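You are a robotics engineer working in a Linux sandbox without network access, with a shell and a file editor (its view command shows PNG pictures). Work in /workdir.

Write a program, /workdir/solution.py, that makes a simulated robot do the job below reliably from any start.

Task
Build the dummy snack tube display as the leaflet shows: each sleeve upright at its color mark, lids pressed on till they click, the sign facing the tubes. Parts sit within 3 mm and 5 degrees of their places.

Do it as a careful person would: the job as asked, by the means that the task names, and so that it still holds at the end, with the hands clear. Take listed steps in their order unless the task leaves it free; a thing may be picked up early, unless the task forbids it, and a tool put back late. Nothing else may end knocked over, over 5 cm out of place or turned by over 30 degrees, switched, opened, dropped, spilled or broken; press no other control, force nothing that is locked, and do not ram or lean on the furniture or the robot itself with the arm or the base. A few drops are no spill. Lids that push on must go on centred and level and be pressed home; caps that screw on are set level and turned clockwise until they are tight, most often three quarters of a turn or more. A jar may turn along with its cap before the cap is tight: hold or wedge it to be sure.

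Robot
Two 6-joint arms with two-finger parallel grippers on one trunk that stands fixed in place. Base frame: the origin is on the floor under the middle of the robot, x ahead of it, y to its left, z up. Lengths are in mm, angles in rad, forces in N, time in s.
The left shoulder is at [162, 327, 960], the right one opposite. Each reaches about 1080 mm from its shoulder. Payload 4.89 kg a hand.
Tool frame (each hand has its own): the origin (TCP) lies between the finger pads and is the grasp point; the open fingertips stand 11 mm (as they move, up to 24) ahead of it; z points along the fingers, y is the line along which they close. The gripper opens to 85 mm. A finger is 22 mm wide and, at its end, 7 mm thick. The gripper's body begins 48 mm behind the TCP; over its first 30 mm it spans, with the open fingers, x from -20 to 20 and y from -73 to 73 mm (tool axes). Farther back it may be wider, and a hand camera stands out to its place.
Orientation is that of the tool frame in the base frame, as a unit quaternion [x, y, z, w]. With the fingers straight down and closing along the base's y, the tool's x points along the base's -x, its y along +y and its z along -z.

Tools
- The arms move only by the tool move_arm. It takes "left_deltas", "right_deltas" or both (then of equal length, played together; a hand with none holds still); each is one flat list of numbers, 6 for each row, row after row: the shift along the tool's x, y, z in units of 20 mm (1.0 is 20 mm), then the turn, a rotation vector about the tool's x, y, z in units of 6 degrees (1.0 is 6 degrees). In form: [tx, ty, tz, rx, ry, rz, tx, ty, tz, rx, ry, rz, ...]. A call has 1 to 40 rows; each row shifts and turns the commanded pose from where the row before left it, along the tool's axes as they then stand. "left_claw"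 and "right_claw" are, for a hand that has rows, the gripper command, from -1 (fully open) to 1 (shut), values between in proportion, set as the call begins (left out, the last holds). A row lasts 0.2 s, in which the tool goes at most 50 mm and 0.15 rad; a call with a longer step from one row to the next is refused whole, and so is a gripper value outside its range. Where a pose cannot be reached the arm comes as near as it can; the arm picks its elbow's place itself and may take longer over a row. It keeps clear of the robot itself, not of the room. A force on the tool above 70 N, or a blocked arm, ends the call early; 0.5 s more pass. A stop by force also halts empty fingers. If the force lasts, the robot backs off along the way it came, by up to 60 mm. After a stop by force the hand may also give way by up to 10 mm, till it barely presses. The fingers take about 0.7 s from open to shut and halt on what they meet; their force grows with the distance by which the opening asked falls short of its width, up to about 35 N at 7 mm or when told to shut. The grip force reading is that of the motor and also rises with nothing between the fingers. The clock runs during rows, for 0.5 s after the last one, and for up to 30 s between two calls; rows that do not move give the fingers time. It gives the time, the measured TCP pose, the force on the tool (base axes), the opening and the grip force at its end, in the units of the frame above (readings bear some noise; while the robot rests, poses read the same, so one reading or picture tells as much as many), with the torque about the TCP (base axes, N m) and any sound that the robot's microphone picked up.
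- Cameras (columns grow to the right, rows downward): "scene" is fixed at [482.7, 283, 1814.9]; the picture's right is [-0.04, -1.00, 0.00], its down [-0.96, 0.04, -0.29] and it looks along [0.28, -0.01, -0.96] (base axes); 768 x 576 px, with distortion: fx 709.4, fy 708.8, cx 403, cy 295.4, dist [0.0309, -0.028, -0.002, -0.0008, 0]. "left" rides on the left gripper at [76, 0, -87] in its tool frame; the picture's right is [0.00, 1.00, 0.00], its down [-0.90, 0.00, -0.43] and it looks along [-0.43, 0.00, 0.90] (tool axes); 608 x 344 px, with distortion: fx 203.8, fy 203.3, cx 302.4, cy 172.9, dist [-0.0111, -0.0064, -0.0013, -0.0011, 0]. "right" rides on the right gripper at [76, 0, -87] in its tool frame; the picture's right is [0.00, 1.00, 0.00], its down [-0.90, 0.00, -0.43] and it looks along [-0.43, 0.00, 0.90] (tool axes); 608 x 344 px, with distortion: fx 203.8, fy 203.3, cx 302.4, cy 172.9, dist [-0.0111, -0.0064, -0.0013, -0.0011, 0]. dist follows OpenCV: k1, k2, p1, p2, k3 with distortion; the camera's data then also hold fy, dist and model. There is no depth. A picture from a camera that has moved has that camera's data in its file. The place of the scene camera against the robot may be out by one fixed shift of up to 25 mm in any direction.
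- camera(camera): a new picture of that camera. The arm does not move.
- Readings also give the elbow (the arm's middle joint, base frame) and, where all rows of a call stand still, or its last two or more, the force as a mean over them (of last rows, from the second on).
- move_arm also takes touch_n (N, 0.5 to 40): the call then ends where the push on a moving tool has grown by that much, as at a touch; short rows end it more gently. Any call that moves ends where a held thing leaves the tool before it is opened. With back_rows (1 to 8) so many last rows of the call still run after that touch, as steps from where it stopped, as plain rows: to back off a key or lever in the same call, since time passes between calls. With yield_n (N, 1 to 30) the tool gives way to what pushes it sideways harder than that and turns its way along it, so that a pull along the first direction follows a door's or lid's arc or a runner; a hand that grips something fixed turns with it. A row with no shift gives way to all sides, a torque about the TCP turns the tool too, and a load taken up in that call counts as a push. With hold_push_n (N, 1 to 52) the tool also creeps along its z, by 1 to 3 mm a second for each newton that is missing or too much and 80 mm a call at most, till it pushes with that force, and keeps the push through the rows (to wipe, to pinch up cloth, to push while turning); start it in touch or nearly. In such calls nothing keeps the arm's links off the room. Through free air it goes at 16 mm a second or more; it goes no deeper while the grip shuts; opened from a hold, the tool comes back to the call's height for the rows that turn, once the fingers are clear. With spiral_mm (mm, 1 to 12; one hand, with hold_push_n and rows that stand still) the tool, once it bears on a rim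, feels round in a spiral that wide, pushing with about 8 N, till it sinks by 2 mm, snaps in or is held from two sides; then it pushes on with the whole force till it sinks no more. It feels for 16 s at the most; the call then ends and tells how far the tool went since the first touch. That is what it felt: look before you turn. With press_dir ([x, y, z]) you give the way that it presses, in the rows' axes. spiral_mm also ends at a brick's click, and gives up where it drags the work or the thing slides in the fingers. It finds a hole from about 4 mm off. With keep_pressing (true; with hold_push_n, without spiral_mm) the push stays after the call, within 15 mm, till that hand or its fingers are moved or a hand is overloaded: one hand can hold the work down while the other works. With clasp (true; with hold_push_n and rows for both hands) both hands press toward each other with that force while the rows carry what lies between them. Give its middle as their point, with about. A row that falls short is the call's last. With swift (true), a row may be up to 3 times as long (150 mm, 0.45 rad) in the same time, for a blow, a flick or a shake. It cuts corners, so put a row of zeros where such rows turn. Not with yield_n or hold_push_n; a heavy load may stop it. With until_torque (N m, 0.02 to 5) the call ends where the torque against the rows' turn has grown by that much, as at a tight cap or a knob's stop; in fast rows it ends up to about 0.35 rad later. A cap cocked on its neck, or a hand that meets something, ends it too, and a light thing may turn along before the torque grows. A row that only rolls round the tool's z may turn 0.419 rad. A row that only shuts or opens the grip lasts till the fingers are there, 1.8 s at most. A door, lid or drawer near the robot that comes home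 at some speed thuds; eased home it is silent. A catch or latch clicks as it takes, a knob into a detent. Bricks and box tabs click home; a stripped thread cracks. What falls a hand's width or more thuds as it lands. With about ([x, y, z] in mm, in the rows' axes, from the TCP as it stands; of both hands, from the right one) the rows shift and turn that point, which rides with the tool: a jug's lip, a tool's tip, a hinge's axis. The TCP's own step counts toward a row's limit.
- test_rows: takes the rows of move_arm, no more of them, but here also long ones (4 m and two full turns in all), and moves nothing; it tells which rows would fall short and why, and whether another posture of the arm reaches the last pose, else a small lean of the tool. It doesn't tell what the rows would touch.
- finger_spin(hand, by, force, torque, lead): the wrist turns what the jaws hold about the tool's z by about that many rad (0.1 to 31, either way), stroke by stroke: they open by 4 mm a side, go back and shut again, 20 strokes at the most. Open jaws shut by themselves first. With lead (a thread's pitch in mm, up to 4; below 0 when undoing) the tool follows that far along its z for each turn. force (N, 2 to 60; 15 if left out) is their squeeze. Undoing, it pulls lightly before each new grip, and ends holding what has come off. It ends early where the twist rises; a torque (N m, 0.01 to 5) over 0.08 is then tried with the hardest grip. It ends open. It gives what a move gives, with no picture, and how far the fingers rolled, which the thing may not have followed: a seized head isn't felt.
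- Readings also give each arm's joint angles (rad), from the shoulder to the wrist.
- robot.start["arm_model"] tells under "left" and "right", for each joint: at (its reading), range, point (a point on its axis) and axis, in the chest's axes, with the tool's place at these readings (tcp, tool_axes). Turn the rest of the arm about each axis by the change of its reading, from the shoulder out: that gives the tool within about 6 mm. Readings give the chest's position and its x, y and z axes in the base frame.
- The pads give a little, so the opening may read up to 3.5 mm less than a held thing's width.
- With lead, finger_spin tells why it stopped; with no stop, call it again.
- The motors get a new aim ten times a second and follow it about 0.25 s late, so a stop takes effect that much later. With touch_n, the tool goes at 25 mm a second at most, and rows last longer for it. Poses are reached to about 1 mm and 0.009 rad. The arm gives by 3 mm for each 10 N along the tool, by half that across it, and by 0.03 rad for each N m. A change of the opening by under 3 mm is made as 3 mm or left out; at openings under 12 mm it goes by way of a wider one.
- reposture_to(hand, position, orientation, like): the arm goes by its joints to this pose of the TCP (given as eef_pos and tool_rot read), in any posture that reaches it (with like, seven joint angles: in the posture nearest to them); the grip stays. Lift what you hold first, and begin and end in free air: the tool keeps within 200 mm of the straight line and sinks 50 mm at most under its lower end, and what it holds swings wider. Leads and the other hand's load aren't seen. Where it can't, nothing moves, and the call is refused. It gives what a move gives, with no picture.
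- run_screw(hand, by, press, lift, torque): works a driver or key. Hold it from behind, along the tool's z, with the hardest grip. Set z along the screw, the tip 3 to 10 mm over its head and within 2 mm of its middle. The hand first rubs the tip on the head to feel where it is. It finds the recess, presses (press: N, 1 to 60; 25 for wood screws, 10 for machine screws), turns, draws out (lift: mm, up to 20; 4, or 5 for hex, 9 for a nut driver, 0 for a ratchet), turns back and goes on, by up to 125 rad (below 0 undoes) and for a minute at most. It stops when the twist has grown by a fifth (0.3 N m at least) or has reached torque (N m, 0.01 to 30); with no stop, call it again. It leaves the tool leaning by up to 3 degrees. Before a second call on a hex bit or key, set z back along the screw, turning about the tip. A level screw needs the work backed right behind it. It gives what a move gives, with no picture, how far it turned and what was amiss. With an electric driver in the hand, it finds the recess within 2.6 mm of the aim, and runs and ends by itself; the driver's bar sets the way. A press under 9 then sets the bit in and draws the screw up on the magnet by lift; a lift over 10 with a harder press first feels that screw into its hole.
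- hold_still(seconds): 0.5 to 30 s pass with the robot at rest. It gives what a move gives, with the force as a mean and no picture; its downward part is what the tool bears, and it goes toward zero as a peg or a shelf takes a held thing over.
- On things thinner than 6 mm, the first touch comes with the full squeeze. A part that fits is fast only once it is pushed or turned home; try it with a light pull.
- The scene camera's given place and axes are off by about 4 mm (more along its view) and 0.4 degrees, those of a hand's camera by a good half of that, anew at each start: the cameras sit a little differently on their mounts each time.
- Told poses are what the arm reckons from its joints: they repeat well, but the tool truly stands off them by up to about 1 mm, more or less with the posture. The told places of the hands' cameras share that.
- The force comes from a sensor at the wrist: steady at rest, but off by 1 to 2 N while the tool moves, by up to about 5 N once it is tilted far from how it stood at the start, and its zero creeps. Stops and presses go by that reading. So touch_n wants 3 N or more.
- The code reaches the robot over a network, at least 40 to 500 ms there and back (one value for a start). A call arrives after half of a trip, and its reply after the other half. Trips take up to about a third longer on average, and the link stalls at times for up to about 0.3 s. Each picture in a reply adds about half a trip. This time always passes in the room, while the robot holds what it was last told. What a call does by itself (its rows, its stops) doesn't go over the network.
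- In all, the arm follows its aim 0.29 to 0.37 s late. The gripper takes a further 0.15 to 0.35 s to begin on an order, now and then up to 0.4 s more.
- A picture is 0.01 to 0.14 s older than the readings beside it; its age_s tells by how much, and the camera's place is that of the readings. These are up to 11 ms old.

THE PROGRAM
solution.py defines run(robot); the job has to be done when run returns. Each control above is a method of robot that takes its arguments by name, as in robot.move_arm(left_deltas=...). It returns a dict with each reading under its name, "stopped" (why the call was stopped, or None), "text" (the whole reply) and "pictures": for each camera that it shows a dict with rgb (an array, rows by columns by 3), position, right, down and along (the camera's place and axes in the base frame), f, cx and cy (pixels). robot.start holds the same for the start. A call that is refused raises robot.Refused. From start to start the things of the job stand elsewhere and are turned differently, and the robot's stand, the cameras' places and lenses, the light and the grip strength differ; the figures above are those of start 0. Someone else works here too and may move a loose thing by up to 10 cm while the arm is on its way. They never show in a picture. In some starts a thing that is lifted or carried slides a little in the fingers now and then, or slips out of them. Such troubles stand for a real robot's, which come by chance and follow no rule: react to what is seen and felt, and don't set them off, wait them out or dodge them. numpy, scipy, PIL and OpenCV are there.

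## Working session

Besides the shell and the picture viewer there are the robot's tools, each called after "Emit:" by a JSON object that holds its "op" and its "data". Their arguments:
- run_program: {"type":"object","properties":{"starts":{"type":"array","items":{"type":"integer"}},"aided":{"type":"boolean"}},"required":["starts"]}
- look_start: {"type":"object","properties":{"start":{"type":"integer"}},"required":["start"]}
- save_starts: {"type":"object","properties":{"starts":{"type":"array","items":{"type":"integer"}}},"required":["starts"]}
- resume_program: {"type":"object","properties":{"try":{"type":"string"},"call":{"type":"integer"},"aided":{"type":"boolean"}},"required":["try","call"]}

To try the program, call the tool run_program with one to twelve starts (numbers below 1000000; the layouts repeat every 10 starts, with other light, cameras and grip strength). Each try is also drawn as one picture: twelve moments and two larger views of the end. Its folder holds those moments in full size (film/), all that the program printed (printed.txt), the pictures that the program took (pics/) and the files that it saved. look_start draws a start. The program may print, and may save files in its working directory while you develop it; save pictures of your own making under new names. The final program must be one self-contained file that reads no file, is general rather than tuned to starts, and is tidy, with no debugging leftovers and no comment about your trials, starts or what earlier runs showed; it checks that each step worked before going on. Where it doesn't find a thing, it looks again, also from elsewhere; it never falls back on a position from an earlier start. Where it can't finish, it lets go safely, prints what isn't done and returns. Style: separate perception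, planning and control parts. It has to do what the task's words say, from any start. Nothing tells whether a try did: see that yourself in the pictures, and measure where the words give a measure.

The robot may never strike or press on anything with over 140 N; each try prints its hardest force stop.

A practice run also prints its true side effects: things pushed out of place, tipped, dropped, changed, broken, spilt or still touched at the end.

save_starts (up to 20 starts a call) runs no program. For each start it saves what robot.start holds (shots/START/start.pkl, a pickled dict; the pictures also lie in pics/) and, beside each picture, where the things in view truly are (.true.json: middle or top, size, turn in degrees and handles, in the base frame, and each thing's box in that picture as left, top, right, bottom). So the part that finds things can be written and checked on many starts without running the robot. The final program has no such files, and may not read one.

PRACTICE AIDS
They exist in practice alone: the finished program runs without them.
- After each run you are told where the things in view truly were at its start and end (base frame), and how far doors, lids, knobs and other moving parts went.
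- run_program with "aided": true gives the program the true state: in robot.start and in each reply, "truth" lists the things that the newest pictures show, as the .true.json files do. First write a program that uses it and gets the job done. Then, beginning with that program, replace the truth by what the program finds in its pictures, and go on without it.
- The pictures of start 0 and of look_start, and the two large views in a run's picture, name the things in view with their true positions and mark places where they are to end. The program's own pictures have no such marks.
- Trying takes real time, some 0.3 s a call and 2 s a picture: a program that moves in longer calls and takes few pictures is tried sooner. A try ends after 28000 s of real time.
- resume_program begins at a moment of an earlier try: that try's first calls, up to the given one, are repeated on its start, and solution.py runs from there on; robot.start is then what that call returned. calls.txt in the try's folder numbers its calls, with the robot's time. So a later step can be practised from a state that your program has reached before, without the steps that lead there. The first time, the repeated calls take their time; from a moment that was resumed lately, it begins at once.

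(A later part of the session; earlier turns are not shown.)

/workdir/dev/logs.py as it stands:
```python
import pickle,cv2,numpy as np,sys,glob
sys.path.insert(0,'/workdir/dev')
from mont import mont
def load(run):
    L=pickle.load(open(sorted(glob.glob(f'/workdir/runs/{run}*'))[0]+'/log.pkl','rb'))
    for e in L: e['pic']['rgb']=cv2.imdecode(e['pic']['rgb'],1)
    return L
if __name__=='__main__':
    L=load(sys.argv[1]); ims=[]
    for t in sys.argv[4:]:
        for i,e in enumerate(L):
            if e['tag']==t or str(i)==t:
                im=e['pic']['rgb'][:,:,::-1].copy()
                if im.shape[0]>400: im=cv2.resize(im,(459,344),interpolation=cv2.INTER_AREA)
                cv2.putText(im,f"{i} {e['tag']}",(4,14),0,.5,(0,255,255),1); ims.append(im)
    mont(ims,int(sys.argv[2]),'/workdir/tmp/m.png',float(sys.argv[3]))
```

```bash
cd /workdir/dev; cat p4_job.py
```

```text
# ======================================================================================
# The job
# ======================================================================================

ATTEMPTS = 8
CALIBRATION_VIEWS = ((0.0, 0.0, 260), (0.0, 0.25, 215), (0.8, 0.0, 195), (1.6, 0.0, 240), (2.5, 0.0, 205),
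                     (0.0, -0.4, 215), (-1.6, -0.4, 215), (-1.6, 0.0, 240))     # yaw, lean, distance
HOPS = [np.zeros(3)] * 2 + [radius * heading(angle) for radius, count in ((1.4, 6), (2.8, 8))
                            for angle in np.arange(count) * 2 * np.pi / count]
SIGN_HOPS = (0.0, 0.5, -0.5, 1.0, -1.0, 1.6, -1.6, 2.2, -2.2)      # across the slot
SIGN_BITE = 7.0     # how deep the sign's first corner goes before the rest follows
SIGN_BACKING = 2.0  # against the slot's back wall, along which it stands upright in spite of the play


class Job:
    """Takes the leaflet's steps one by one, checking each.

    The arm that is nearer to the stand does the work; the other helps with what that one can't reach or see.
    """

    def __init__(self, robot):
        self.rig, self.world = Rig(robot), World()
        self.hand, self.helper = self.rig.hands
        self.grasp = None           # of the held thing
        self.attempt = 0            # how often the present step has been tried before
        self.in_trouble = False
        self.snaps_before = 0       # as the newest part was taken
        self.pressed = set()        # the pockets whose lids are home
        self.sign_home = self.checked = False

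    def other(self, hand):
        return self.helper if hand is self.hand else self.hand

    # ---- moving the empty hands

    def planner(self, hand):
        world, other = self.world, self.other(hand)
        obstacles = world.things() + [Body(other.body)] + [world.held] * (world.holder == other.name)
        return Planner(hand.arm, world, obstacles, self.attempt)

    def travel(self, hand, goal, opening=None, margin=20.0):
        """Takes a hand to a tool frame, over all loose parts. Tells whether there is a way."""
        planner = self.planner(hand)
        balls = np.vstack([hand_balls(width) for width in {hand.opening, hand.opening if opening is None else opening}])
        way = planner.way(hand.aim, goal, balls, margin, self.world.headroom())
        if way:
            hand.follow(planner.frames_along(way, 38.0), rest=2, opening=opening)
        return bool(way)

    def go(self, hand, goal, opening=None):
        """The same, if need be more closely past things, or by way of the hand's parking place."""
        if not (self.travel(hand, goal, opening) or self.travel(hand, goal, opening, 9.0)
                or self.travel(hand, hand.arm.parked(), None, 9.0) and self.travel(hand, goal, opening, 9.0)):
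            raise Trouble("there is no free way")

    def park(self, hand, bearing=0.6):
        goal = hand.arm.parked(bearing)
        if np.linalg.norm(goal.p - hand.frame.p) > 20 and hand.name != self.world.holder:
            self.go(hand, goal, 85.0)

    def get_clear(self):
        """After trouble, opens a hand that is down among the things and draws it back."""
        for hand in self.rig.hands:
            gap = self.planner(hand).rate([[hand.frame]], hand_balls(hand.opening))[1][0]
            if gap < 15 and hand.name != self.world.holder:
                hand.grip(min(hand.opening + 14, 85))
                hand.back_off()
        self.in_trouble = False

    # ---- looking

    def look(self, hand):
        view = View(hand.picture(), self.world.cameras[hand.name])
        view.mask_robot(np.vstack([hand.frame.carry(hand_balls(hand.opening)), self.other(hand).body]))
        return view

    def look_from_above(self):
        view = View(self.rig.picture("scene"), self.world.cameras["scene"])
        view.mask_robot(np.vstack([hand.body for hand in self.rig.hands]))
        return view

    def look_at(self, hand, target, distance, cost=None, margin=25.0):
        """A view of a place from a cheap viewpoint, by default with the hand turned as it is. None if there is none."""
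        for farther in (0, 60, 130):
            for tool in self.planner(hand).viewpoints(target, distance + farther, cost or posed_like(hand.yaw), margin):
                if self.travel(hand, tool, margin=margin - 5):
                    return self.look(hand)
        return None

    def get_bearings(self):
        """Finds the things, and the true places of the cameras against the stand."""
        world = self.world = World()
        for bearing in np.roll((0.6, 1.1, 0.1), -self.attempt):
            for hand in self.rig.hands:
                self.park(hand, bearing)
            scene = self.look_from_above()
            world.survey(scene)
            if world.stand and world.sign:
                break
        if world.stand is None:
            raise Trouble("the stand is not in sight")
        self.hand, self.helper = sorted(self.rig.hands,
                                        key=lambda hand: np.linalg.norm(hand.arm.mount - world.stand.frame.p))
        self.park(self.helper)
        hand, as_seen = self.hand, world.stand.frame.p
        outward = hand.arm.bearing(as_seen)
        views = (self.look_at(hand, as_seen, 330, posed_like(outward + yaw), FAR) for yaw in (0.0, 0.8, -0.8))
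        if not any(view and world.measure_stand(view) for view in views):
            raise Trouble("the hand's camera doesn't find the stand")
        world.align_scene(scene, as_seen)
        as_seen = world.stand.frame.p
        views = [self.look_at(hand, as_seen + STAND_HEIGHT * UP, distance, posed_like(outward + hand.arm.mirror[1] * yaw, lean))
                 for yaw, lean, distance in CALIBRATION_VIEWS]
        views = list(filter(None, views))
        if len(views) < 4 or not world.calibrate_hand(hand.name, views):
            raise Trouble("the views of the stand don't agree")
        world.align_scene(scene, as_seen)
        for view in views:
            world.review(view)
            world.survey(view)
        if not world.read_marks(views):
            raise Trouble("the marks can't be read")

    def views_of_table(self):
        """Looks from above, then with the hands from more and more places."""
        for hand in self.rig.hands:
            self.park(hand, (0.6, 1.1, 0.1)[self.attempt % 3])
        yield self.look_from_above()
        for target, turned in search_targets(self.world):
            for hand in (self.hand, self.helper):
                view = self.look_at(hand, target, 300, posed_like(hand.arm.bearing(target) + turned))
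                self.park(self.helper)
                if view:
                    yield view
                    break

    def search(self):
        """Looks for what is unaccounted for. In the end, it makes do with poorer likenesses."""
        world, views = self.world, []
        for view in self.views_of_table():
            views.append(view)
            world.review(view)
            world.survey(view)
            if world.is_complete():
                return
        for view in views:
            world.survey(view, FAINT)
        if not world.is_complete():
            world.ruled_out.clear()
            raise Trouble("not all things are found")

    def examine(self, part):
        """Looks at a doubted part from three sides, and feels whether a lid lies on its back."""
        world = self.world
        place = np.r_[part.centre[:2], world.table_z + 25]
        for hand in (self.hand, self.helper):
            self.park(self.other(hand))
            directions = [heading(hand.arm.bearing(place) + aside) - 1.2 * UP for aside in (0.0, 1.9, -1.9)]
            views = list(filter(None, (self.look_at(hand, place, 260, looking_along(hand.yaw, direction), 30.0)
                                       for direction in directions)))
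            if len(views) > 1:
                break
        else:
            world.loose.remove(part)
            raise Trouble("its place can't be seen")
        if world.locate(part, views) and part.kind == "lid" and part in world.loose and world.stands_free(part):
            tool = plan_press(self.planner(hand), part.frame.to_world(SHAPES["lid"].height * UP))
            if tool and self.feel(hand, tool) < -5:
                part.frame = part.frame @ upside_down(SHAPES["lid"].height)
            hand.shift(35 * UP * bool(tool), step=12.0, rest=2)

    def feel(self, hand, tool):
        """Lowers the shut fingertips till they touch. Returns how far above this tool frame that is."""
        self.go(hand, tool.shifted(30 * UP), 0.0)
        self.look(hand)
        if not hand.line(tool.shifted(8 * UP), step=5.0, touch_n=4):
            hand.line(tool.shifted(-8 * UP), step=3.0, touch_n=4)
        return hand.frame.p[2] - tool.p[2]

    # ---- handling a round part

    def take(self, hand, move):
        """Grips a part and carries it over its goal."""
        world, part, grasp, color = self.world, move.thing, move.grasp, move.thing.color
        self.park(self.other(hand))
        self.go(hand, look_pose(world, move.pick), move.opening)
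        if part not in world.review(self.look(hand)) and not (part.sure and self.attempt > 1):
            world.doubt(part)
            raise Trouble(f"the {part.kind} is not where it was")
        ways_in = [move.pick, backed(move.pick, 20), backed(move.pick, 45)]
        spare, gap = self.planner(hand).without(part).rate([ways_in], hand_balls(move.opening))
        if part.color != color or spare[0] < 0 or gap[0] < 2:
            raise Trouble(f"the {part.kind} needs another grasp")
        part.sure = False
        if hand.line(backed(move.pick, 50), move.pick, touch_n=8, rest=1):
            raise Trouble(f"the fingers met something on their way to the {part.kind}")
        if world.measure(self.look(hand), part) is False:
            raise Trouble(f"the {part.kind} is no longer there")
        if np.linalg.norm(move.pick.p - hand.frame.p) > 1.2:
            hand.shift(move.pick.p - hand.frame.p, touch_n=8)
        if not -7 < hand.grip(grasp.width - grasp.squeeze) - grasp.width < 3:
            raise Trouble(f"the grip on the {part.kind} failed")
        view = self.look(hand)
        part.frame = part.frame.shifted(-hand.frame.to_local(part.centre)[1] * hand.frame.R[:, 1])
        world.measure(view, part, least_share=0.25)
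        part.sure, self.grasp, self.snaps_before = True, grasp, self.rig.snaps
        world.take_up(part, hand.name, hand.frame.inverse() @ part.frame)
        self.carry(hand, move.hover)

    def lift(self, hand):
        """The tool's frame once the held thing is clear, and the grasp as it now is."""
        world = self.world
        world.held.frame = hand.frame @ world.grip
        return (lift_pose(hand.arm, hand.aim, clear_height(world, world.held)),
                replace(self.grasp, frame=world.grip.inverse()))

    def carry(self, hand, hover):
        world, planner, (lift, grasp) = self.world, self.planner(hand), self.lift(hand)
        way = carrying_way(planner, world.held, grasp, lift, hover)
        if way is None:
            raise Trouble(f"there is no way for the {world.held.kind}")
        hand.line(lift, step=7.0)
        hand.follow(planner.frames_along(way, 22.0), rest=2)
        world.held.frame = hand.frame @ world.grip

    def release(self, hand):
        self.world.let_go()
        hand.grip(self.grasp.width + 12)
        hand.back_off()

    def set_down(self, hand):
        """Lowers the held thing till it touches and lets go. How it comes to rest remains to be seen."""
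        world, thing = self.world, self.world.held
        thing.frame = hand.frame @ world.grip
        hand.shift((world.table_z - 2 - thing.surface()[:, 2].min()) * UP, step=3.0, touch_n=4)
        thing.frame = hand.frame @ world.grip
        world.doubt(thing)
        self.release(hand)

    def holding_hand(self):
        return next(hand for hand in self.rig.hands if hand.name == self.world.holder)

    def put_aside(self):
        """Sets the held part down on the table, to be taken anew."""
        hand, (lift, grasp) = self.holding_hand(), self.lift(self.holding_hand())
        hover = plan_setting_down(self.planner(hand), self.world.held, grasp, lift)
        if hover is None:
            raise Trouble("there is no place for it")
        self.carry(hand, hover)
        self.set_down(hand)

    def relocate(self, part):
        """Leaves a part upright, or nearer to that, where the working arm can take it."""
        for hand in (self.hand, self.helper):
            move = plan_relocation(self.planner(hand), part, self.hand.arm)
            if move:
                self.take(hand, move)
                self.world.measure_held(self.look(hand), hand.frame)
                return self.set_down(hand)
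        self.world.doubt(part)
        raise Trouble(f"the {part.kind} can't be taken")

    def line_up(self, index, offset):
        """Brings the held part upright and just over its seat."""
        world, hand, part = self.world, self.hand, self.world.held
        shape = SHAPES[part.kind]
        for _ in range(5):
            view = self.look(hand)
            if not world.measure_held(view, hand.frame):
                if hand.grip(shape.grip_width - max(shape.squeeze, 10)) < shape.grip_width - 8:
                    raise Lost(f"the {part.kind} has left the fingers")
                raise Trouble(f"the {part.kind} is not seen in the fingers")
            if part.frame.tilt > 0.21:
                raise Trouble(f"the {part.kind} has turned in the fingers")
            if not world.measure_stand(view, [part]):
                raise Trouble("the stand is not where it was")
            error = world.seat(index, part.kind) + offset + (shape.entry - shape.seat + 3.5) * UP - part.frame.p
            if np.linalg.norm(error[:2]) > 25:
                raise Trouble("the stand has been moved")
            if part.frame.tilt > 0.025:
                level = np.cross(part.frame.R[:, 2], UP)
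                hand.line(hand.aim.turned(level, part.frame.p).shifted(error + 5 * UP), step=8.0, rest=2)
            elif np.linalg.norm(error[:2]) > 0.6 or abs(error[2]) > 2.5:
                hand.shift(error, step=6.0, rest=2)
            else:
                hand.aim = hand.aim.shifted(np.r_[error[:2], 0])
                return

    def insert(self, index):
        """Lowers the held part onto its seat, lifting and aiming anew where it lands on a rim."""
        world, hand, part = self.world, self.hand, self.world.held
        drop = SHAPES[part.kind].entry - SHAPES[part.kind].seat

        def height():
            return (hand.frame @ world.grip).p[2] - world.seat(index, part.kind)[2]

        for number, offset in enumerate(HOPS):
            self.line_up(index, offset)
            hand.shift(-(height() + 4) * UP, step=3.0 if drop < 30 else 4.5, touch_n=5)
            if height() > 2.5 and (part.kind == "lid" and number or part.kind == "sleeve" and height() < drop - 1.5):
                hand.shift(-(height() + 6) * UP, step=3.0, touch_n=13)
            if height() < 2.5:
                part.frame = Frame(np.r_[(hand.frame @ world.grip).p[:2], world.seat(index, part.kind)[2]])
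                return
            hand.line(Frame(hand.frame.p + (drop + 4 - height()) * UP, hand.aim.R), step=6.0, rest=2)
        raise Trouble(f"the {part.kind} doesn't go home")

    def add_part(self, kind):
        """Adds one part of a kind to a pocket that lacks it."""
        world, hand = self.world, self.hand
        parts = [part for part in world.loose if part.kind == kind]
        for part in parts:
            view = kind == "sleeve" and part.color is None and self.look_at(hand, part.centre, 210)
            if view:
                world.measure(view, part)
        plan = plan_seating(self.planner(hand), kind)
        if plan is None and not pairings(world, kind):
            for part in parts:
                world.doubt(part)
            raise Trouble("no sleeve shows the colour that is wanted")
        if plan is None:
            return self.relocate(parts[self.attempt % len(parts)])
        index, move = plan
        self.take(hand, move)
        self.insert(index)
        part, part.sure = move.thing, False
        self.release(hand)
        view = self.look(hand)
        world.measure_stand(view, [part])
        if not world.measure_placed(view, part, index):
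            raise Trouble(f"the {kind} doesn't sit right")
        world.stack(part, index)

    def press_lid(self, index):
        world, hand = self.world, self.hand
        tool = plan_press(self.planner(hand), world.stacks[index][-1].frame.p + SHAPES["lid"].height * UP)
        if tool is None:
            raise Trouble("the lid can't be reached")
        height = self.feel(hand, tool)
        for force in (30, 40, 50) if abs(height) < 4 else ():
            hand.press_down(force)
            if self.rig.snaps > self.snaps_before or force == 50 and self.attempt > 1:
                self.pressed.add(index)
                break
        hand.shift(35 * UP, step=12.0, rest=2)
        if index not in self.pressed:
            world.unstack(index)
            raise Trouble("the lid doesn't click home")

    # ---- handling the sign

    def inspect_sign(self, hand):
        """Measures the upright sign from both ends of its front, or as near to that as the arm gets."""
        world, sign, views = self.world, self.world.sign, []
        for aside, across in ((-0.3, 0.6), (0.3, 0.6), (0.0, -0.6)):
            direction = sign.frame.R @ [aside, across, -0.8]
            view = self.look_at(hand, sign.centre, 290, looking_along(hand.yaw, direction), 35.0)
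            if view and world.held and not views:
                world.measure_held(view, self.other(hand).frame)
            if view and world.sign_is_in_slot():
                world.register(view, 1.5)
            views += filter(None, [view])
            if len(views) >= 2 and world.measure_sign(views):
                return views
        if world.held is None:
            world.doubt(sign)
        raise Trouble("the sign is not where it was")

    def grip_sign(self, hand, move, views):
        world = self.world
        self.go(hand, look_pose(world, move.pick), move.opening)
        if not world.measure_sign(views + [self.look(hand)]):
            raise Trouble("the sign is not where it was")
        if hand.line(move.pick, touch_n=6, rest=1):
            raise Trouble("the fingers met something on their way to the sign")
        self.look(hand)
        hand.shift(move.pick.p - hand.frame.p, rest=1)
        if not 1.0 < hand.grip(0.0) < 5.0:
            raise Trouble("the grip on the sign failed")
        self.look(hand)
        if world.held:
            self.release(self.other(hand))
        self.grasp = move.grasp
        world.take_up(world.sign, hand.name, between_pads(hand.frame.inverse() @ world.sign.frame))

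    def fetch_sign(self):
        """Brings the sign over the slot, by way of the helper if the working arm can't reach it."""
        world, hand, helper = self.world, self.hand, self.helper
        if world.held is None and plan_sign(self.planner(hand)) is None:
            self.park(hand)
            views = self.inspect_sign(helper)
            move = plan_handover(self.planner(helper), self.planner(hand))
            if move is None:
                raise Trouble("the sign can't be taken")
            self.grip_sign(helper, move, views)
            self.carry(helper, move.hover)
        self.park(helper)
        views = self.inspect_sign(hand)
        move = plan_sign(self.planner(hand))
        if move is None:
            raise Trouble("the sign needs another grasp")
        self.grip_sign(hand, move, views)
        self.park(helper)
        self.carry(hand, move.hover)

    def measure_sign_in_hand(self):
        """The holding hand's camera sees the sign only edge-on, so the helper sees whether it has slid."""
        world, helper, slot = self.world, self.helper, self.world.slot()
        front, back = (slot.R @ [0, side, -0.7] for side in (1, -1))
        view = self.look_at(helper, slot.p + 70 * UP, 340, looking_along(helper.yaw, front, back), 40.0)
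        if view and world.register(view, 3.0) and world.measure_held(view, self.hand.frame):
            world.grip = between_pads(world.grip)

    def line_up_sign(self, corner, across):
        """Brings the sign's near corner just over the slot."""
        world, hand, sign = self.world, self.hand, self.world.sign
        for _ in range(3):
            view = self.look(hand)
            sign.frame = hand.frame @ world.grip
            if not world.measure_stand(view, [sign]):
                raise Trouble("the stand is not where it was")
            slot = world.slot()
            entry = sign_entry(slot, corner, 3.0).shifted(across * slot.R[:, 1])
            error = entry.to_world(corner) - sign.frame.to_world(corner)
            if np.linalg.norm(error) > 45:
                raise Trouble("the stand has been moved")
            if angle_between(entry, sign.frame) > 0.025:
                hand.line(entry.shifted(6 * UP) @ world.grip.inverse(), step=5.0, rest=2)
            elif abs(error @ slot.R[:, 1]) > 0.4 or np.linalg.norm(error) > 1.5:
                hand.shift(error, step=5.0, rest=2)
            else:
                hand.aim = hand.aim.shifted(error * [1, 1, 0])
                return

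    def insert_sign(self):
        """Sets the corner under the hand into the slot, then lets the rest of the edge follow."""
        world, hand, corner = self.world, self.hand, near_corner(self.world.grip.inverse())

        def held():
            world.sign.frame = hand.frame @ world.grip
            return world.sign.frame

        for number, across in enumerate(SIGN_HOPS):
            if number % 3 == 0:
                self.measure_sign_in_hand()
            self.line_up_sign(corner, across)
            slot = world.slot()
            hand.shift(-(3.0 + SIGN_BITE) * UP, step=1.0, touch_n=3)
            depth = SLOT_DEPTH - slot.to_local(held().to_world(corner))[2]
            if depth > SIGN_BITE - 2.5:
                break
            hand.shift((depth + 3.0) * UP, step=4.0, rest=2)
        else:
            raise Trouble("the sign doesn't find the slot")
        self.look(hand)
        error = corner * 1.005 + (SLOT_DEPTH - SIGN_BITE) * UP - slot.to_local(held().to_world(corner))
        hand.shift(slot.R @ (error * [1, 0, 1]), step=2.0, touch_n=3)
        rise = math.asin(held().R[2, 0])
        hand.line(hand.aim.turned(rise * slot.R[:, 1], held().to_world(corner)), step=2.0, touch_n=3)
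        hand.shift(SIGN_BACKING * slot.R[:, 1], step=1.0)
        hand.shift(-(SLOT_DEPTH - SIGN_BITE + 3) * UP, step=2.0, touch_n=4)
        self.look(hand)
        held()
        self.measure_sign_in_hand()
        if not world.sign_is_in_slot():
            raise Trouble("the sign doesn't go down the slot")

    def steady_sign(self):
        """The slot has play: if the sign leans in it, one finger slowly pushes it upright."""
        world, hand = self.world, self.hand
        grasp = plan_steadying(self.planner(hand))
        if grasp is None:
            raise Trouble("the sign can't be reached")
        upright, side = world.slot() @ grasp.frame, np.sign(world.sign_lean()) * world.slot().R[:, 1]
        self.go(hand, backed(upright, 55), SIGN_OPENING)
        self.look(hand)
        if hand.line(upright, touch_n=6, rest=1):
            raise Trouble("the fingers met something on their way to the sign")
        self.look(hand)
        gap = (hand.opening - BOXES["sign"][1]) / 2
        hand.shift(upright.p - hand.frame.p - (gap - 10) * side, step=3.0)
        hand.shift(-(10 + SIGN_BACKING) * side, step=0.5, rest=5)
        hand.shift(gap * side, step=3.0)
        hand.back_off(55.0)

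    def add_sign(self):
        world, hand, sign = self.world, self.hand, self.world.sign
        if world.holder == hand.name:
            self.carry(hand, sign_entry(world.slot(), near_corner(world.grip.inverse()), HOVER) @ world.grip.inverse())
        elif world.held or not world.sign_is_in_slot():
            self.fetch_sign()
        else:
            self.steady_sign()
        if world.held:
            self.insert_sign()
            world.let_go()
            hand.grip(24.0)
            hand.back_off(50.0)
            self.park(self.helper)
        sign.error = 2.0
        self.inspect_sign(hand)
        self.sign_home = world.sign_is_in_slot() and abs(world.sign_lean()) < 2.2

    def find_sign(self):
        world = self.world
        world.rest = world.sign = None
        self.search()

    # ---- the whole

    def next_step(self):
        """The name and the action of what is to be done next, or None."""
        world = self.world
        if self.in_trouble:
            return "getting clear", self.get_clear
        if world.marks is None:
            return "finding the stand", self.get_bearings
        if world.held and world.held.kind in SHAPES:
            return f"putting a {world.held.kind} aside", self.put_aside
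        if world.held:
            return "setting up the sign", self.add_sign
        for part in world.loose:
            if not part.sure:
                return f"examining a {part.kind}", partial(self.examine, part)
        if not world.is_complete():
            return "finding all things", self.search
        if not world.sign.sure:
            return "finding the sign", self.find_sign
        for part in world.loose:
            if not world.stands_free(part):
                return f"setting a {part.kind} upright", partial(self.relocate, part)
        for index, stack in enumerate(world.stacks):
            if len(stack) == len(SHAPES) and index not in self.pressed:
                return "pressing a lid", partial(self.press_lid, index)
        for kind in SHAPES:
            if world.open_pockets(kind):
                return f"adding a {kind}", partial(self.add_part, kind)
        return None if self.sign_home else ("setting up the sign", self.add_sign)

    def undone(self):
        """What the display still lacks."""
        lacks = [f"{list(SHAPES)[level]} {index + 1}" for level in range(len(SHAPES))
                 for index, stack in enumerate(self.world.stacks) if len(stack) <= level]
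        lacks += [f"the press on lid {index + 1}" for index in range(3) if index not in self.pressed]
        return lacks + ["the sign"] * (not self.sign_home)

    def try_step(self, name, action):
        try:
            action()
        except Trouble as trouble:
            print(f"{name}: {trouble}")
            self.in_trouble = True
            if isinstance(trouble, Lost) and self.world.held:
                self.world.held.frame = self.holding_hand().frame @ self.world.grip
                self.world.doubt(self.world.let_go())

    def run(self):
        attempts = collections.Counter()
        while step := self.next_step():
            key = step[0], len(self.undone())
            self.attempt = attempts[key]
            attempts[key] += 1
            if self.attempt == ATTEMPTS * (3 if self.in_trouble else 1):
                break
            self.try_step(*step)
        if self.world.held:
            self.try_step("letting go", partial(self.set_down, self.holding_hand()))
        for hand in self.rig.hands:
            self.try_step("parking", partial(self.park, hand))
        print(f"Not done: {', '.join(self.undone())}." if self.undone() else "The display is built.")


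def run(robot):
    Job(robot).run()
```

```bash
cd /workdir/dev; cat p3_ctl.py; cat x_sign.py; cat dbg.py; cat lib.py
```

```text
# ======================================================================================
# Control
# ======================================================================================

class Trouble(Exception):
    """A step did not go as planned."""


class Lost(Trouble):
    """The held part has left the fingers."""


class Hand:
    """Moves one hand and keeps its readings.

    Rows count from the commanded pose, which the robot doesn't tell; the aim keeps track of it.
    The camera's told place is steadier than the told tool pose, so each picture trims the latter.
    """

    def __init__(self, rig, name):
        self.rig, self.name = rig, name
        self.arm = Arm(name, rig.robot.start)
        self.trim, self.falls_short = ORIGIN, False
        self.aim = self.frame
        mount = self.frame.inverse() @ camera_frame(rig.robot.start["pictures"][name])
        usual = np.linalg.norm(mount.p - HAND_CAMERA.p) < 3 and angle_between(mount, HAND_CAMERA) < 0.01
        self.mount = HAND_CAMERA if usual else mount

    def _reading(self, key):
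        return self.rig.readings[f"{self.name}_{key}"]

    def _told_frame(self):
        return Frame(np.array(self._reading("eef_pos"), float), Rotation.from_quat(self._reading("tool_rot")).as_matrix())

    @property
    def frame(self):
        """The tool's measured frame."""
        told = self._told_frame()
        return Frame(self.trim.p + told.p, self.trim.R @ told.R)

    @property
    def yaw(self):
        return tool_pose(self.aim)[3]

    @property
    def opening(self):
        return float(self._reading("width"))

    @property
    def body(self):
        return self.arm.body(self.frame, self.opening)

    def picture(self):
        picture = self.rig.picture(self.name)
        seen, told = camera_frame(picture) @ self.mount.inverse(), self._told_frame()
        self.trim = Frame(seen.p - told.p, seen.R @ told.R.T)
        if not self.falls_short:
            twist = Rotation.from_matrix(seen.R @ self.aim.R.T).as_rotvec()
            play = np.linalg.norm(twist) < 0.02     # the joints' play evens out over several pictures
            self.aim = Frame(seen.p, turn((0.15 if play else 1.0) * twist) @ self.aim.R)
        return picture

    def _call(self, rows, **options):
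        """Why the call was stopped, if it was."""
        options[f"{self.name}_deltas"] = [float(value) for value in np.ravel(rows)]
        try:
            self.rig.move(**options)
        except self.rig.robot.Refused as refusal:
            return f"a move was refused: {refusal}"
        self.falls_short = "out of reach" in self.rig.readings["text"]
        return self.rig.readings["stopped"]

    def follow(self, frames, rest=0, opening=None, **options):
        """Runs through tool frames, one a row, then rests for some rows.

        Tells whether the touch that was asked for ended it. Any other stop is trouble.
        """
        rows = []
        for frame in frames:
            step = self.aim.inverse() @ frame
            rows.append(np.r_[step.p / 20, Rotation.from_matrix(step.R).as_rotvec() / math.radians(6)])
            self.aim = frame
        rows += [np.zeros(6)] * rest
        if opening is not None:
            options[f"{self.name}_claw"] = float(np.clip(1 - opening / 42.5, -1, 1))
        for first in range(0, len(rows), 40):
            stopped = self._call(rows[first:first + 40], **options)
            if stopped:
                self.aim = Frame(self.frame.p, (self.aim if angle_between(self.aim, self.frame) < 0.02 else self.frame).R)
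                if "as much as was asked" in stopped:
                    return True
                raise (Lost if "left the tool" in stopped else Trouble)(stopped)
        return False

    def line(self, *goals, step=20.0, **options):
        """Goes straight to one tool frame after the other."""
        frames = []
        for start, goal in zip((self.aim, *goals), goals):
            spin = Rotation.from_matrix(start.R.T @ goal.R).as_rotvec()
            count = max(1, math.ceil(max(np.linalg.norm(goal.p - start.p), 200 * np.linalg.norm(spin)) / step))
            frames += [Frame(start.p + share * (goal.p - start.p), start.R @ turn(share * spin))
                       for share in np.arange(1, count + 1) / count]
        return self.follow(frames, **options)

    def shift(self, by, **options):
        return self.line(self.aim.shifted(by), **options)

    def grip(self, opening):
        """Sets the fingers' opening and waits for them."""
        self.follow([], rest=3, opening=opening)
        return self.opening

    def back_off(self, distance=60.0):
        self.line(backed(self.aim, distance), step=15.0, rest=2)

    def press_down(self, force):
        """Presses straight down and eases off again, giving way sideways so that nothing is dragged."""
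        for push in (force, 1.5):
            self.follow([], rest=6, hold_push_n=push, yield_n=1.5, press_dir=[float(value) for value in -self.aim.R[2]])
        self.aim = self.frame


class Rig:
    """The robot: its newest readings, what it has heard and its two hands."""

    def __init__(self, robot):
        self.robot, self.readings = robot, robot.start
        self.hands = [Hand(self, name) for name in ("left", "right")]
        self.snaps = 0

    def move(self, **options):
        self.readings = self.robot.move_arm(**options)
        self.snaps += any("heard" in line and ("snap" in line or "click" in line)
                          for line in self.readings["text"].splitlines())

    def picture(self, camera):
        return self.robot.camera(camera=camera)["pictures"][camera]
def _exp(self):
    world, hand = self.world, self.hand; self.attempt = 0
    res = collections.defaultdict(list)
    V = [dict(a=3.3, t=1.8, s=0.5), dict(a=3.7, t=1.8, s=0.5), dict(a=3.5, t=1.8, s=1.0)]
    g0 = self.grasp
    for k in range(6 * len(V)):
        v = V[k % len(V)]; side = 1 if (k // len(V)) % 2 else -1
        try:
            slot = world.slot(); up = slot @ g0.frame
            self.go(hand, backed(up, 55), 40.0)
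            hand.line(up, touch_n=6, rest=1)
            hand.grip(0.0); hand.grip(24.0)
            world.measure_stand(self.look(hand)); slot = world.slot(); y = side * slot.R[:, 1]
            tip = min(slot.to_local(hand.frame.to_world([x, 0, fingertip_reach(hand.opening)]))[2] for x in (-11, 11))
            gap = (hand.opening - 3) / 2; off = side * slot.to_local(hand.frame.to_world(PAD))[1]
            far = 0.45 + (tip - 17) * math.radians(v['a'])
            F0 = np.array(hand._reading('contact_force'))
            hand.shift((gap + far - off - 3) * y, step=1.5, rest=2)
            self.look(hand); off = side * slot.to_local(hand.frame.to_world(PAD))[1]; F0 = np.array(hand._reading('contact_force'))
            hand.shift((gap + far - off) * y, step=1.0, rest=3)
            F = (np.array(hand._reading('contact_force')) - F0) @ slot.R
            self.look(hand); off = side * slot.to_local(hand.frame.to_world(PAD))[1]; t1 = off - gap - far
            hand.shift(-3 * y, step=1.0)
            hand.shift((-gap + 12 - off) * y, step=3.0)
            hand.shift(-6 * y, step=1.0, rest=2)
            self.look(hand); off = side * slot.to_local(hand.frame.to_world(PAD))[1]
            hand.shift(-(gap + v['t'] + off) * y, step=v['s'], rest=3)
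            self.look(hand); off = side * slot.to_local(hand.frame.to_world(PAD))[1]; t2 = -off - gap
            hand.shift(2 * y, step=0.5); hand.shift((gap - 1) * y, step=3.0); hand.back_off(50.0)
            world.sign.error = 2.0; self.inspect_sign(hand)
            st = [s for s in D.truth if s['name'] == 'display stand']; sg = [s for s in D.truth if s['name'] == 'display sign']
            q = standing(*st[0]['centre'], np.radians(st[0]['yaw'])).to_local(sg[0]['centre'])[1] - SLOT_Y if st and sg else 99
            res[str(v)].append(f"s{side} e{t1:.1f} F{F[1]:.1f} t{t2:.1f} -> {world.sign_lean():.1f} ({q:.1f})")
        except Trouble as e:
            res[str(v)].append(str(e)[:30]); self.get_clear()
    for k, r in res.items(): builtins.print(k, ' | '.join(r))
Job.run = _exp


# ---------------------------------------------------------------- dev only
import pickle, time, builtins, sys, traceback
np.set_printoptions(precision=1, suppress=True, linewidth=220)
_trace = open('trace.txt', 'w')
def print(*a, **k):
    builtins.print('!!', *a, file=_trace, flush=True); builtins.print(*a)
def dbg(*a):
    builtins.print(*a, file=_trace, flush=True)
class D:
    log = []; job = None; truth = []; t0 = time.process_time()
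def _caller():
    names = [f.name for f in traceback.extract_stack()[:-2] if hasattr(Job, f.name) and f.name not in ('run', 'look', 'look_from_above', 'go', 'travel')]
    return '/'.join(names[-2:])
_call0 = Hand._call
def _call(h, rows, **options):
    out = _call0(h, rows, **options); r = h.rig.readings
    o = ' '.join(f"{k.split('_')[0] if 'claw' not in k else 'open'}={round((1 - v) * 42.5) if 'claw' in k else v}" for k, v in options.items() if k != 'press_dir')
    extra = [l for l in r['text'].split('\n') if not l.startswith(('left_', 'right_', 'chest', 'time_s', 'left joints', 'right joints', 'stopped'))]
    e = Rotation.from_matrix(h.frame.R @ h.aim.R.T).as_rotvec() * 1000
    dbg(f" . {r['time_s']} {_caller()} {h.name[0]} n{len(rows)} {o} p{h.frame.p} e{h.frame.p - h.aim.p} r{e.round(0).astype(int)} F{np.array(h._reading('contact_force'))} {('T%s' % (np.array(h._reading('torque'))*100).astype(int)) if 'sign' in _caller() else ''} w{h.opening}", 'TOUCH' if 'as much as' in (out or '') else (out or '')[:150], extra or '')
    return out
Hand._call = _call
def _picture(rig, camera):
    reply = rig.robot.camera(camera=camera); p = dict(reply['pictures'][camera]); D.truth = reply.get('truth') or []
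    p['rgb'] = cv2.imencode('.jpg' if D.jpg else '.png', np.asarray(p['rgb']), [cv2.IMWRITE_JPEG_QUALITY, 97] if D.jpg else [cv2.IMWRITE_PNG_COMPRESSION, 1])[1]
    D.log.append(dict(tag=_caller(), cam=camera, pic=p, truth=D.truth, world=pickle.dumps(_plain(D.job.world)), readings={k: v for k, v in rig.readings.items() if k not in ('pictures', 'text', 'truth', 'arm_model')}))
    dbg(f" # {len(D.log) - 1} {camera} {_caller()} cpu {time.process_time() - D.t0:.0f}")
    for t in D.truth:
        key = t['name']; c = np.array(t['centre'], float)
        if key == 'display sign' and 'sign' in _caller() and (st := [s for s in D.truth if s['name'] == 'display stand']):
            q = standing(*st[0]['centre'], np.radians(st[0]['yaw'])).to_local(c) - [0, SLOT_Y, 85]
            if np.abs(q).max() < 50: dbg('   true sign in slot', q, 'tilt', t['tilt'])
        if t.get('tilt', 0) > 8 and key != 'leaflet': dbg('   TILTED', key, c, t['tilt'])
    return reply['pictures'][camera]
D.jpg = False
Rig.picture = _picture
def _plain(o):
    if isinstance(o, (list, tuple)): return [_plain(v) for v in o]
    if isinstance(o, dict): return {k: _plain(v) for k, v in o.items()}
    if isinstance(o, (World, Thing, Frame, Calibration, Arm, Grasp)): return dict({k: _plain(v) for k, v in vars(o).items()}, _type=type(o).__name__, _id=id(o))
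    return o
NAMES = {'weight': 'weight', 'core': 'core', 'sleeve': 'sleeve', 'lid': 'lid', 'sign': 'display sign', 'stand': 'stand', 'rest': 'rest'}
def terr(kind, centre):
    c = [t for t in D.truth if t['name'].endswith(NAMES.get(kind, '?'))]
    if not c: return ''
    t = min(c, key=lambda t: np.linalg.norm(np.array(t['centre']) - centre))
    return f"err{centre - np.array(t['centre'])} tilt {t.get('tilt')}"
def _wrap(cls, name, show):
    f = getattr(cls, name)
    def g(*a, **k):
        t = time.process_time(); out = f(*a, **k); s = show(out, *a, **k)
        if s: dbg(f"   {name} {s}" + (f" ({time.process_time() - t:.0f}s)" if time.process_time() - t > 2 else ''))
        return out
    setattr(cls, name, g)
def _things(w): return ' '.join(f"{t.kind[:2]}{(t.color or '')[:1]}({t.centre[0]:.0f},{t.centre[1]:.0f}{'' if t.upright else ',t%.0f' % np.degrees(t.frame.tilt)})" for t in w.things())
_wrap(World, 'survey', lambda o, w, *a, **k: ('' if w.is_complete() else 'LACKING ') + (_things(w) if D.__dict__.get('last') != (n := len(w.things())) else '') + (setattr(D, 'last', len(w.things())) or ''))
_wrap(World, 'measure', lambda o, w, v, p, **k: (f"{p.kind} {p.centre} {o} e{p.error:.1f} {terr(p.kind, p.centre)}" if o is False or sys._getframe(2).f_code.co_name == 'take' else ''))
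_wrap(World, 'measure_stand', lambda o, w, *a: f"{o} {w.stand.frame.p} {np.degrees(w.stand.frame.yaw):.2f} {terr('stand', w.stand.centre)}")
_wrap(World, 'calibrate_hand', lambda o, w, n, v: f"{o} n{len(v)} z{w.table_z:.1f} {w.cameras[n].correction.p}")
_wrap(World, 'read_marks', lambda o, *a: str(o))
_held0 = World.measure_held
def _held(w, v, tool):
    g = w.grip; o = _held0(w, v, tool)
    dbg(f"   measure_held {o} " + ('same' if w.grip is g else f"SLID {w.grip.p - g.p} {np.degrees(angle_between(w.grip, g)):.1f}") + ' ' + terr(w.held.kind, w.held.centre))
    return o
World.measure_held = _held
_wrap(World, 'measure_placed', lambda o, w, v, p, i: f"{o} {w.stand.frame.to_local(p.frame.p)} {terr(p.kind, p.centre)}")
_wrap(World, 'locate', lambda o, w, p, v: f"{o} n{len(v)} {p.kind} {p.color or ''} {p.centre} tilt {np.degrees(p.frame.tilt):.0f} {terr(p.kind, p.centre)}")
_wrap(World, 'register', lambda o, w, v, s: f"{o} {v.frame.p - v.told.p}")
_wrap(World, 'sign_lean', lambda o, w: f"{o:.1f} foot {w.slot().to_local(w.sign.frame.p)}")
_wrap(World, 'measure_sign', lambda o, w, v: f"{o} {w.sign.centre} yaw {np.degrees(w.sign.frame.yaw):.1f} tilt {np.degrees(w.sign.frame.tilt):.1f} {terr('sign', w.sign.centre)}")
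_take0 = Job.take
def _take(job, hand, move):
    dbg(f"== {hand.name} {move.thing.kind} {move.thing.color or ''} {move.thing.centre} yaw/lean {np.degrees(tool_pose(move.pick)[3:5])} to {move.hover.p} {np.degrees(tool_pose(move.hover)[3:5])} cost {move.cost:.0f}")
    return _take0(job, hand, move)
Job.take = _take
def _restore(o, memo):
    if isinstance(o, list): return [_restore(v, memo) for v in o]
    if isinstance(o, dict) and '_type' in o:
        if o['_id'] in memo: return memo[o['_id']]
        x = memo[o['_id']] = object.__new__(globals()[o['_type']])
        for k, v in o.items():
            if k[0] != '_': object.__setattr__(x, k, _restore(v, memo))
        return x
    if isinstance(o, dict): return {k: _restore(v, memo) for k, v in o.items()}
    return o
D.calls = 0; D.steps = []
class Counting:
    def __init__(s, robot): s._r = robot; s.start = robot.start; s.Refused = robot.Refused
    def __getattr__(s, n):
        f = getattr(s._r, n)
        def g(**k):
            D.calls += 1
            return f(**k)
        return g
_next0 = Job.next_step
def _next(job):
    out = _next0(job)
    state = dict(world=job.world, job={k: v for k, v in vars(job).items() if k not in ('rig', 'world', 'hand', 'helper')}, main=job.hand.name, snaps=job.rig.snaps,
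                 hands=[{k: v for k, v in vars(h).items() if k != 'rig'} for h in job.rig.hands], readings={k: v for k, v in job.rig.readings.items() if k not in ('pictures', 'truth')})
    D.steps.append((D.calls, out and out[0], pickle.dumps(_plain(state)))); dbg(f"--- step {len(D.steps) - 1} call {D.calls}: {out and out[0]}")
    return out
Job.next_step = _next
RESUME = None
def _job(robot):
    if not RESUME: return Job(robot)
    D.calls = RESUME[0]; s = _restore(pickle.loads(RESUME[2]), {})
    job, rig = object.__new__(Job), object.__new__(Rig); rig.robot, rig.readings, rig.hands, rig.snaps = robot, s['readings'], [], s.get('snaps', s['job']['snaps_before'])
    for v in s['hands']:
        h = object.__new__(Hand); vars(h).update(v, rig=rig); rig.hands.append(h)
    _R = Rig; globals()['Rig'] = lambda r: rig; Job.__init__(job, robot); globals()['Rig'] = _R
    for k, v in vars(World()).items(): vars(s['world']).setdefault(k, v)
    vars(job).update(s['job'], world=s['world']); job.hand, job.helper = sorted(rig.hands, key=lambda h: h.name != s['main'])
    return job
def run(robot):
    D.job = _job(Counting(robot))
    try:
        D.job.run()
    except Exception:
        print(traceback.format_exc())
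    finally:
        pickle.dump(D.log, open('log.pkl', 'wb')); pickle.dump(D.steps, open('steps.pkl', 'wb'))
        builtins.print(f"t={D.job.rig.readings['time_s']:.0f} cpu={time.process_time() - D.t0:.0f} pics={len(D.log)}")
import sys,pickle,json,glob
sys.path.insert(0,'/workdir/dev')
from logs import load
from mont import mont
for _f in ('p0_head','p1_see','p1_world','p2_plan'):
    exec(compile(open(f'/workdir/dev/{_f}.py').read(),_f,'exec'),globals())
np.set_printoptions(precision=2,suppress=True,linewidth=200)
def small(v): return Frame(np.array(v[:3],float),turn(v[3:6]))
def tcp(r,name): return Frame(np.array(r[name+'_eef_pos'],float),Rotation.from_quat(r[name+'_tool_rot']).as_matrix())
def mkview(e,corr=Frame(np.zeros(3))):
    v=View(e['pic'],corr if isinstance(corr,Calibration) else Calibration(0.,corr))
    if e['cam']!='scene':
        b=hand_balls(e['readings'][e['cam']+'_width']); b[:,:3]=tcp(e['readings'],e['cam']).to_world(b[:,:3]); v.mask_robot(b)
    return v
def truth_things(T):
    out=[]
    for t in T:
        n=t['name']; c=t['centre']; y=math.radians(t['yaw']); z=t['foot_top_z'][0]
        if n=='display stand': out.append(Thing('stand',standing(c[0],c[1],740,y)))
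        elif n=='display sign': out.append(Thing('sign',standing(c[0],c[1],z,y)))
        elif n=='sign rest': out.append(Thing('rest',standing(c[0],c[1],z,y-np.pi/2)))
        elif n in('tube lid','wooden core','ballast weight') or 'sleeve' in n:
            k=n.split()[-1]; th=Thing(k,standing(c[0],c[1],z),1.0,True,np.array([50.*(n.split()[0]==q) for q in COLORS])); th.tilt=t['tilt']; out.append(th)
    return out
def draw(s,pose,glow=0,k=3,im=None):
    if im is None: im=cv2.resize(np.clip(s.view.rgb[:,:,::-1],0,255).astype(np.uint8),None,fx=k,fy=k,interpolation=cv2.INTER_CUBIC)
    e=s.errors(pose,glow)
    for p,t,er in zip(s.view.lens(pose.to_world(s.points)),s.trust,e):
        c=(0,255,0) if abs(er)<.8 and t>.3 else (0,0,255)
        cv2.circle(im,tuple(np.rint((p+.5)*k-.5).astype(int)),1,c,-1)
    return im
MOUNT=Frame(np.array([75.68,0,-87.]),Rotation.from_euler('xyz',[-.4453,0,np.pi/2]).as_matrix())
def ktcp(e): return camera_frame(e['pic'])@MOUNT.inverse()
def restore(e):
    memo={}
    def go(o):
        if isinstance(o,list): return [go(v) for v in o]
        if isinstance(o,dict) and '_type' in o:
            if o['_id'] in memo: return memo[o['_id']]
            c=globals()[o['_type']]; x=object.__new__(c); memo[o['_id']]=x
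            for k,v in o.items():
                if k[0]!='_': object.__setattr__(x,k,go(v))
            return x
        if isinstance(o,dict): return {k:go(v) for k,v in o.items()}
        return o
    w=go(pickle.loads(e['world']))
    for k,v in vars(World()).items():
        if not hasattr(w,k): setattr(w,k,v)
    return w
_st=pickle.load(open('/workdir/shots/0/start.pkl','rb')); ARMS={n:Arm(n,_st) for n in('left','right')}
def wview(e,w=None):
    w=w or restore(e); v=View(e['pic'],w.cameras[e['cam']]); r=e['readings']
    v.mask_robot(np.vstack([ktcp(e).carry(hand_balls(r[n+'_width'])) if n==e['cam'] else ARMS[n].body(tcp(r,n),r[n+'_width']) for n in ARMS]))
    return w,v
def tsign(e):
    t=[t for t in e['truth'] if t['name']=='display sign']
    return t and t[0]
def base(v,k=2,mask=True):
    im=np.clip(v.rgb[:,:,::-1],0,255).astype(np.uint8).copy()
    if mask: im[np.isfinite(v.robot_depth),0]=200
    return cv2.resize(im,None,fx=k,fy=k,interpolation=cv2.INTER_CUBIC)
def show(v,thing,depth=None,k=2,im=None,reach=1.5):
    s=Sighting(v,thing.kind,v.robot_depth if depth is None else depth); pose=v.frame.inverse()@thing.frame; s.search(pose,reach)
    return draw(s,pose,0,k,base(v,k) if im is None else im)
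def step_state(run,k):
    S=pickle.load(open(sorted(glob.glob(f'/workdir/runs/{run}*'))[0]+'/steps.pkl','rb')); memo={}
    def go(o):
        if isinstance(o,list): return [go(v) for v in o]
        if isinstance(o,dict) and '_type' in o:
            if o['_id'] in memo: return memo[o['_id']]
            x=memo[o['_id']]=object.__new__(globals()[o['_type']])
            for k,v in o.items():
                if k[0]!='_': object.__setattr__(x,k,go(v))
            return x
        return {k:go(v) for k,v in o.items()} if isinstance(o,dict) else o
    return go(pickle.loads(S[k][2]))
def step_planner(s,name,attempt=0):
    w=s['world']; o=[n for n in ARMS if n!=name][0]; r=s['readings']
    return Planner(ARMS[name],w,w.things()+[Body(ARMS[o].body(tcp(r,o),r[o+'_width']))]+[w.held]*(w.holder==o),attempt)
```

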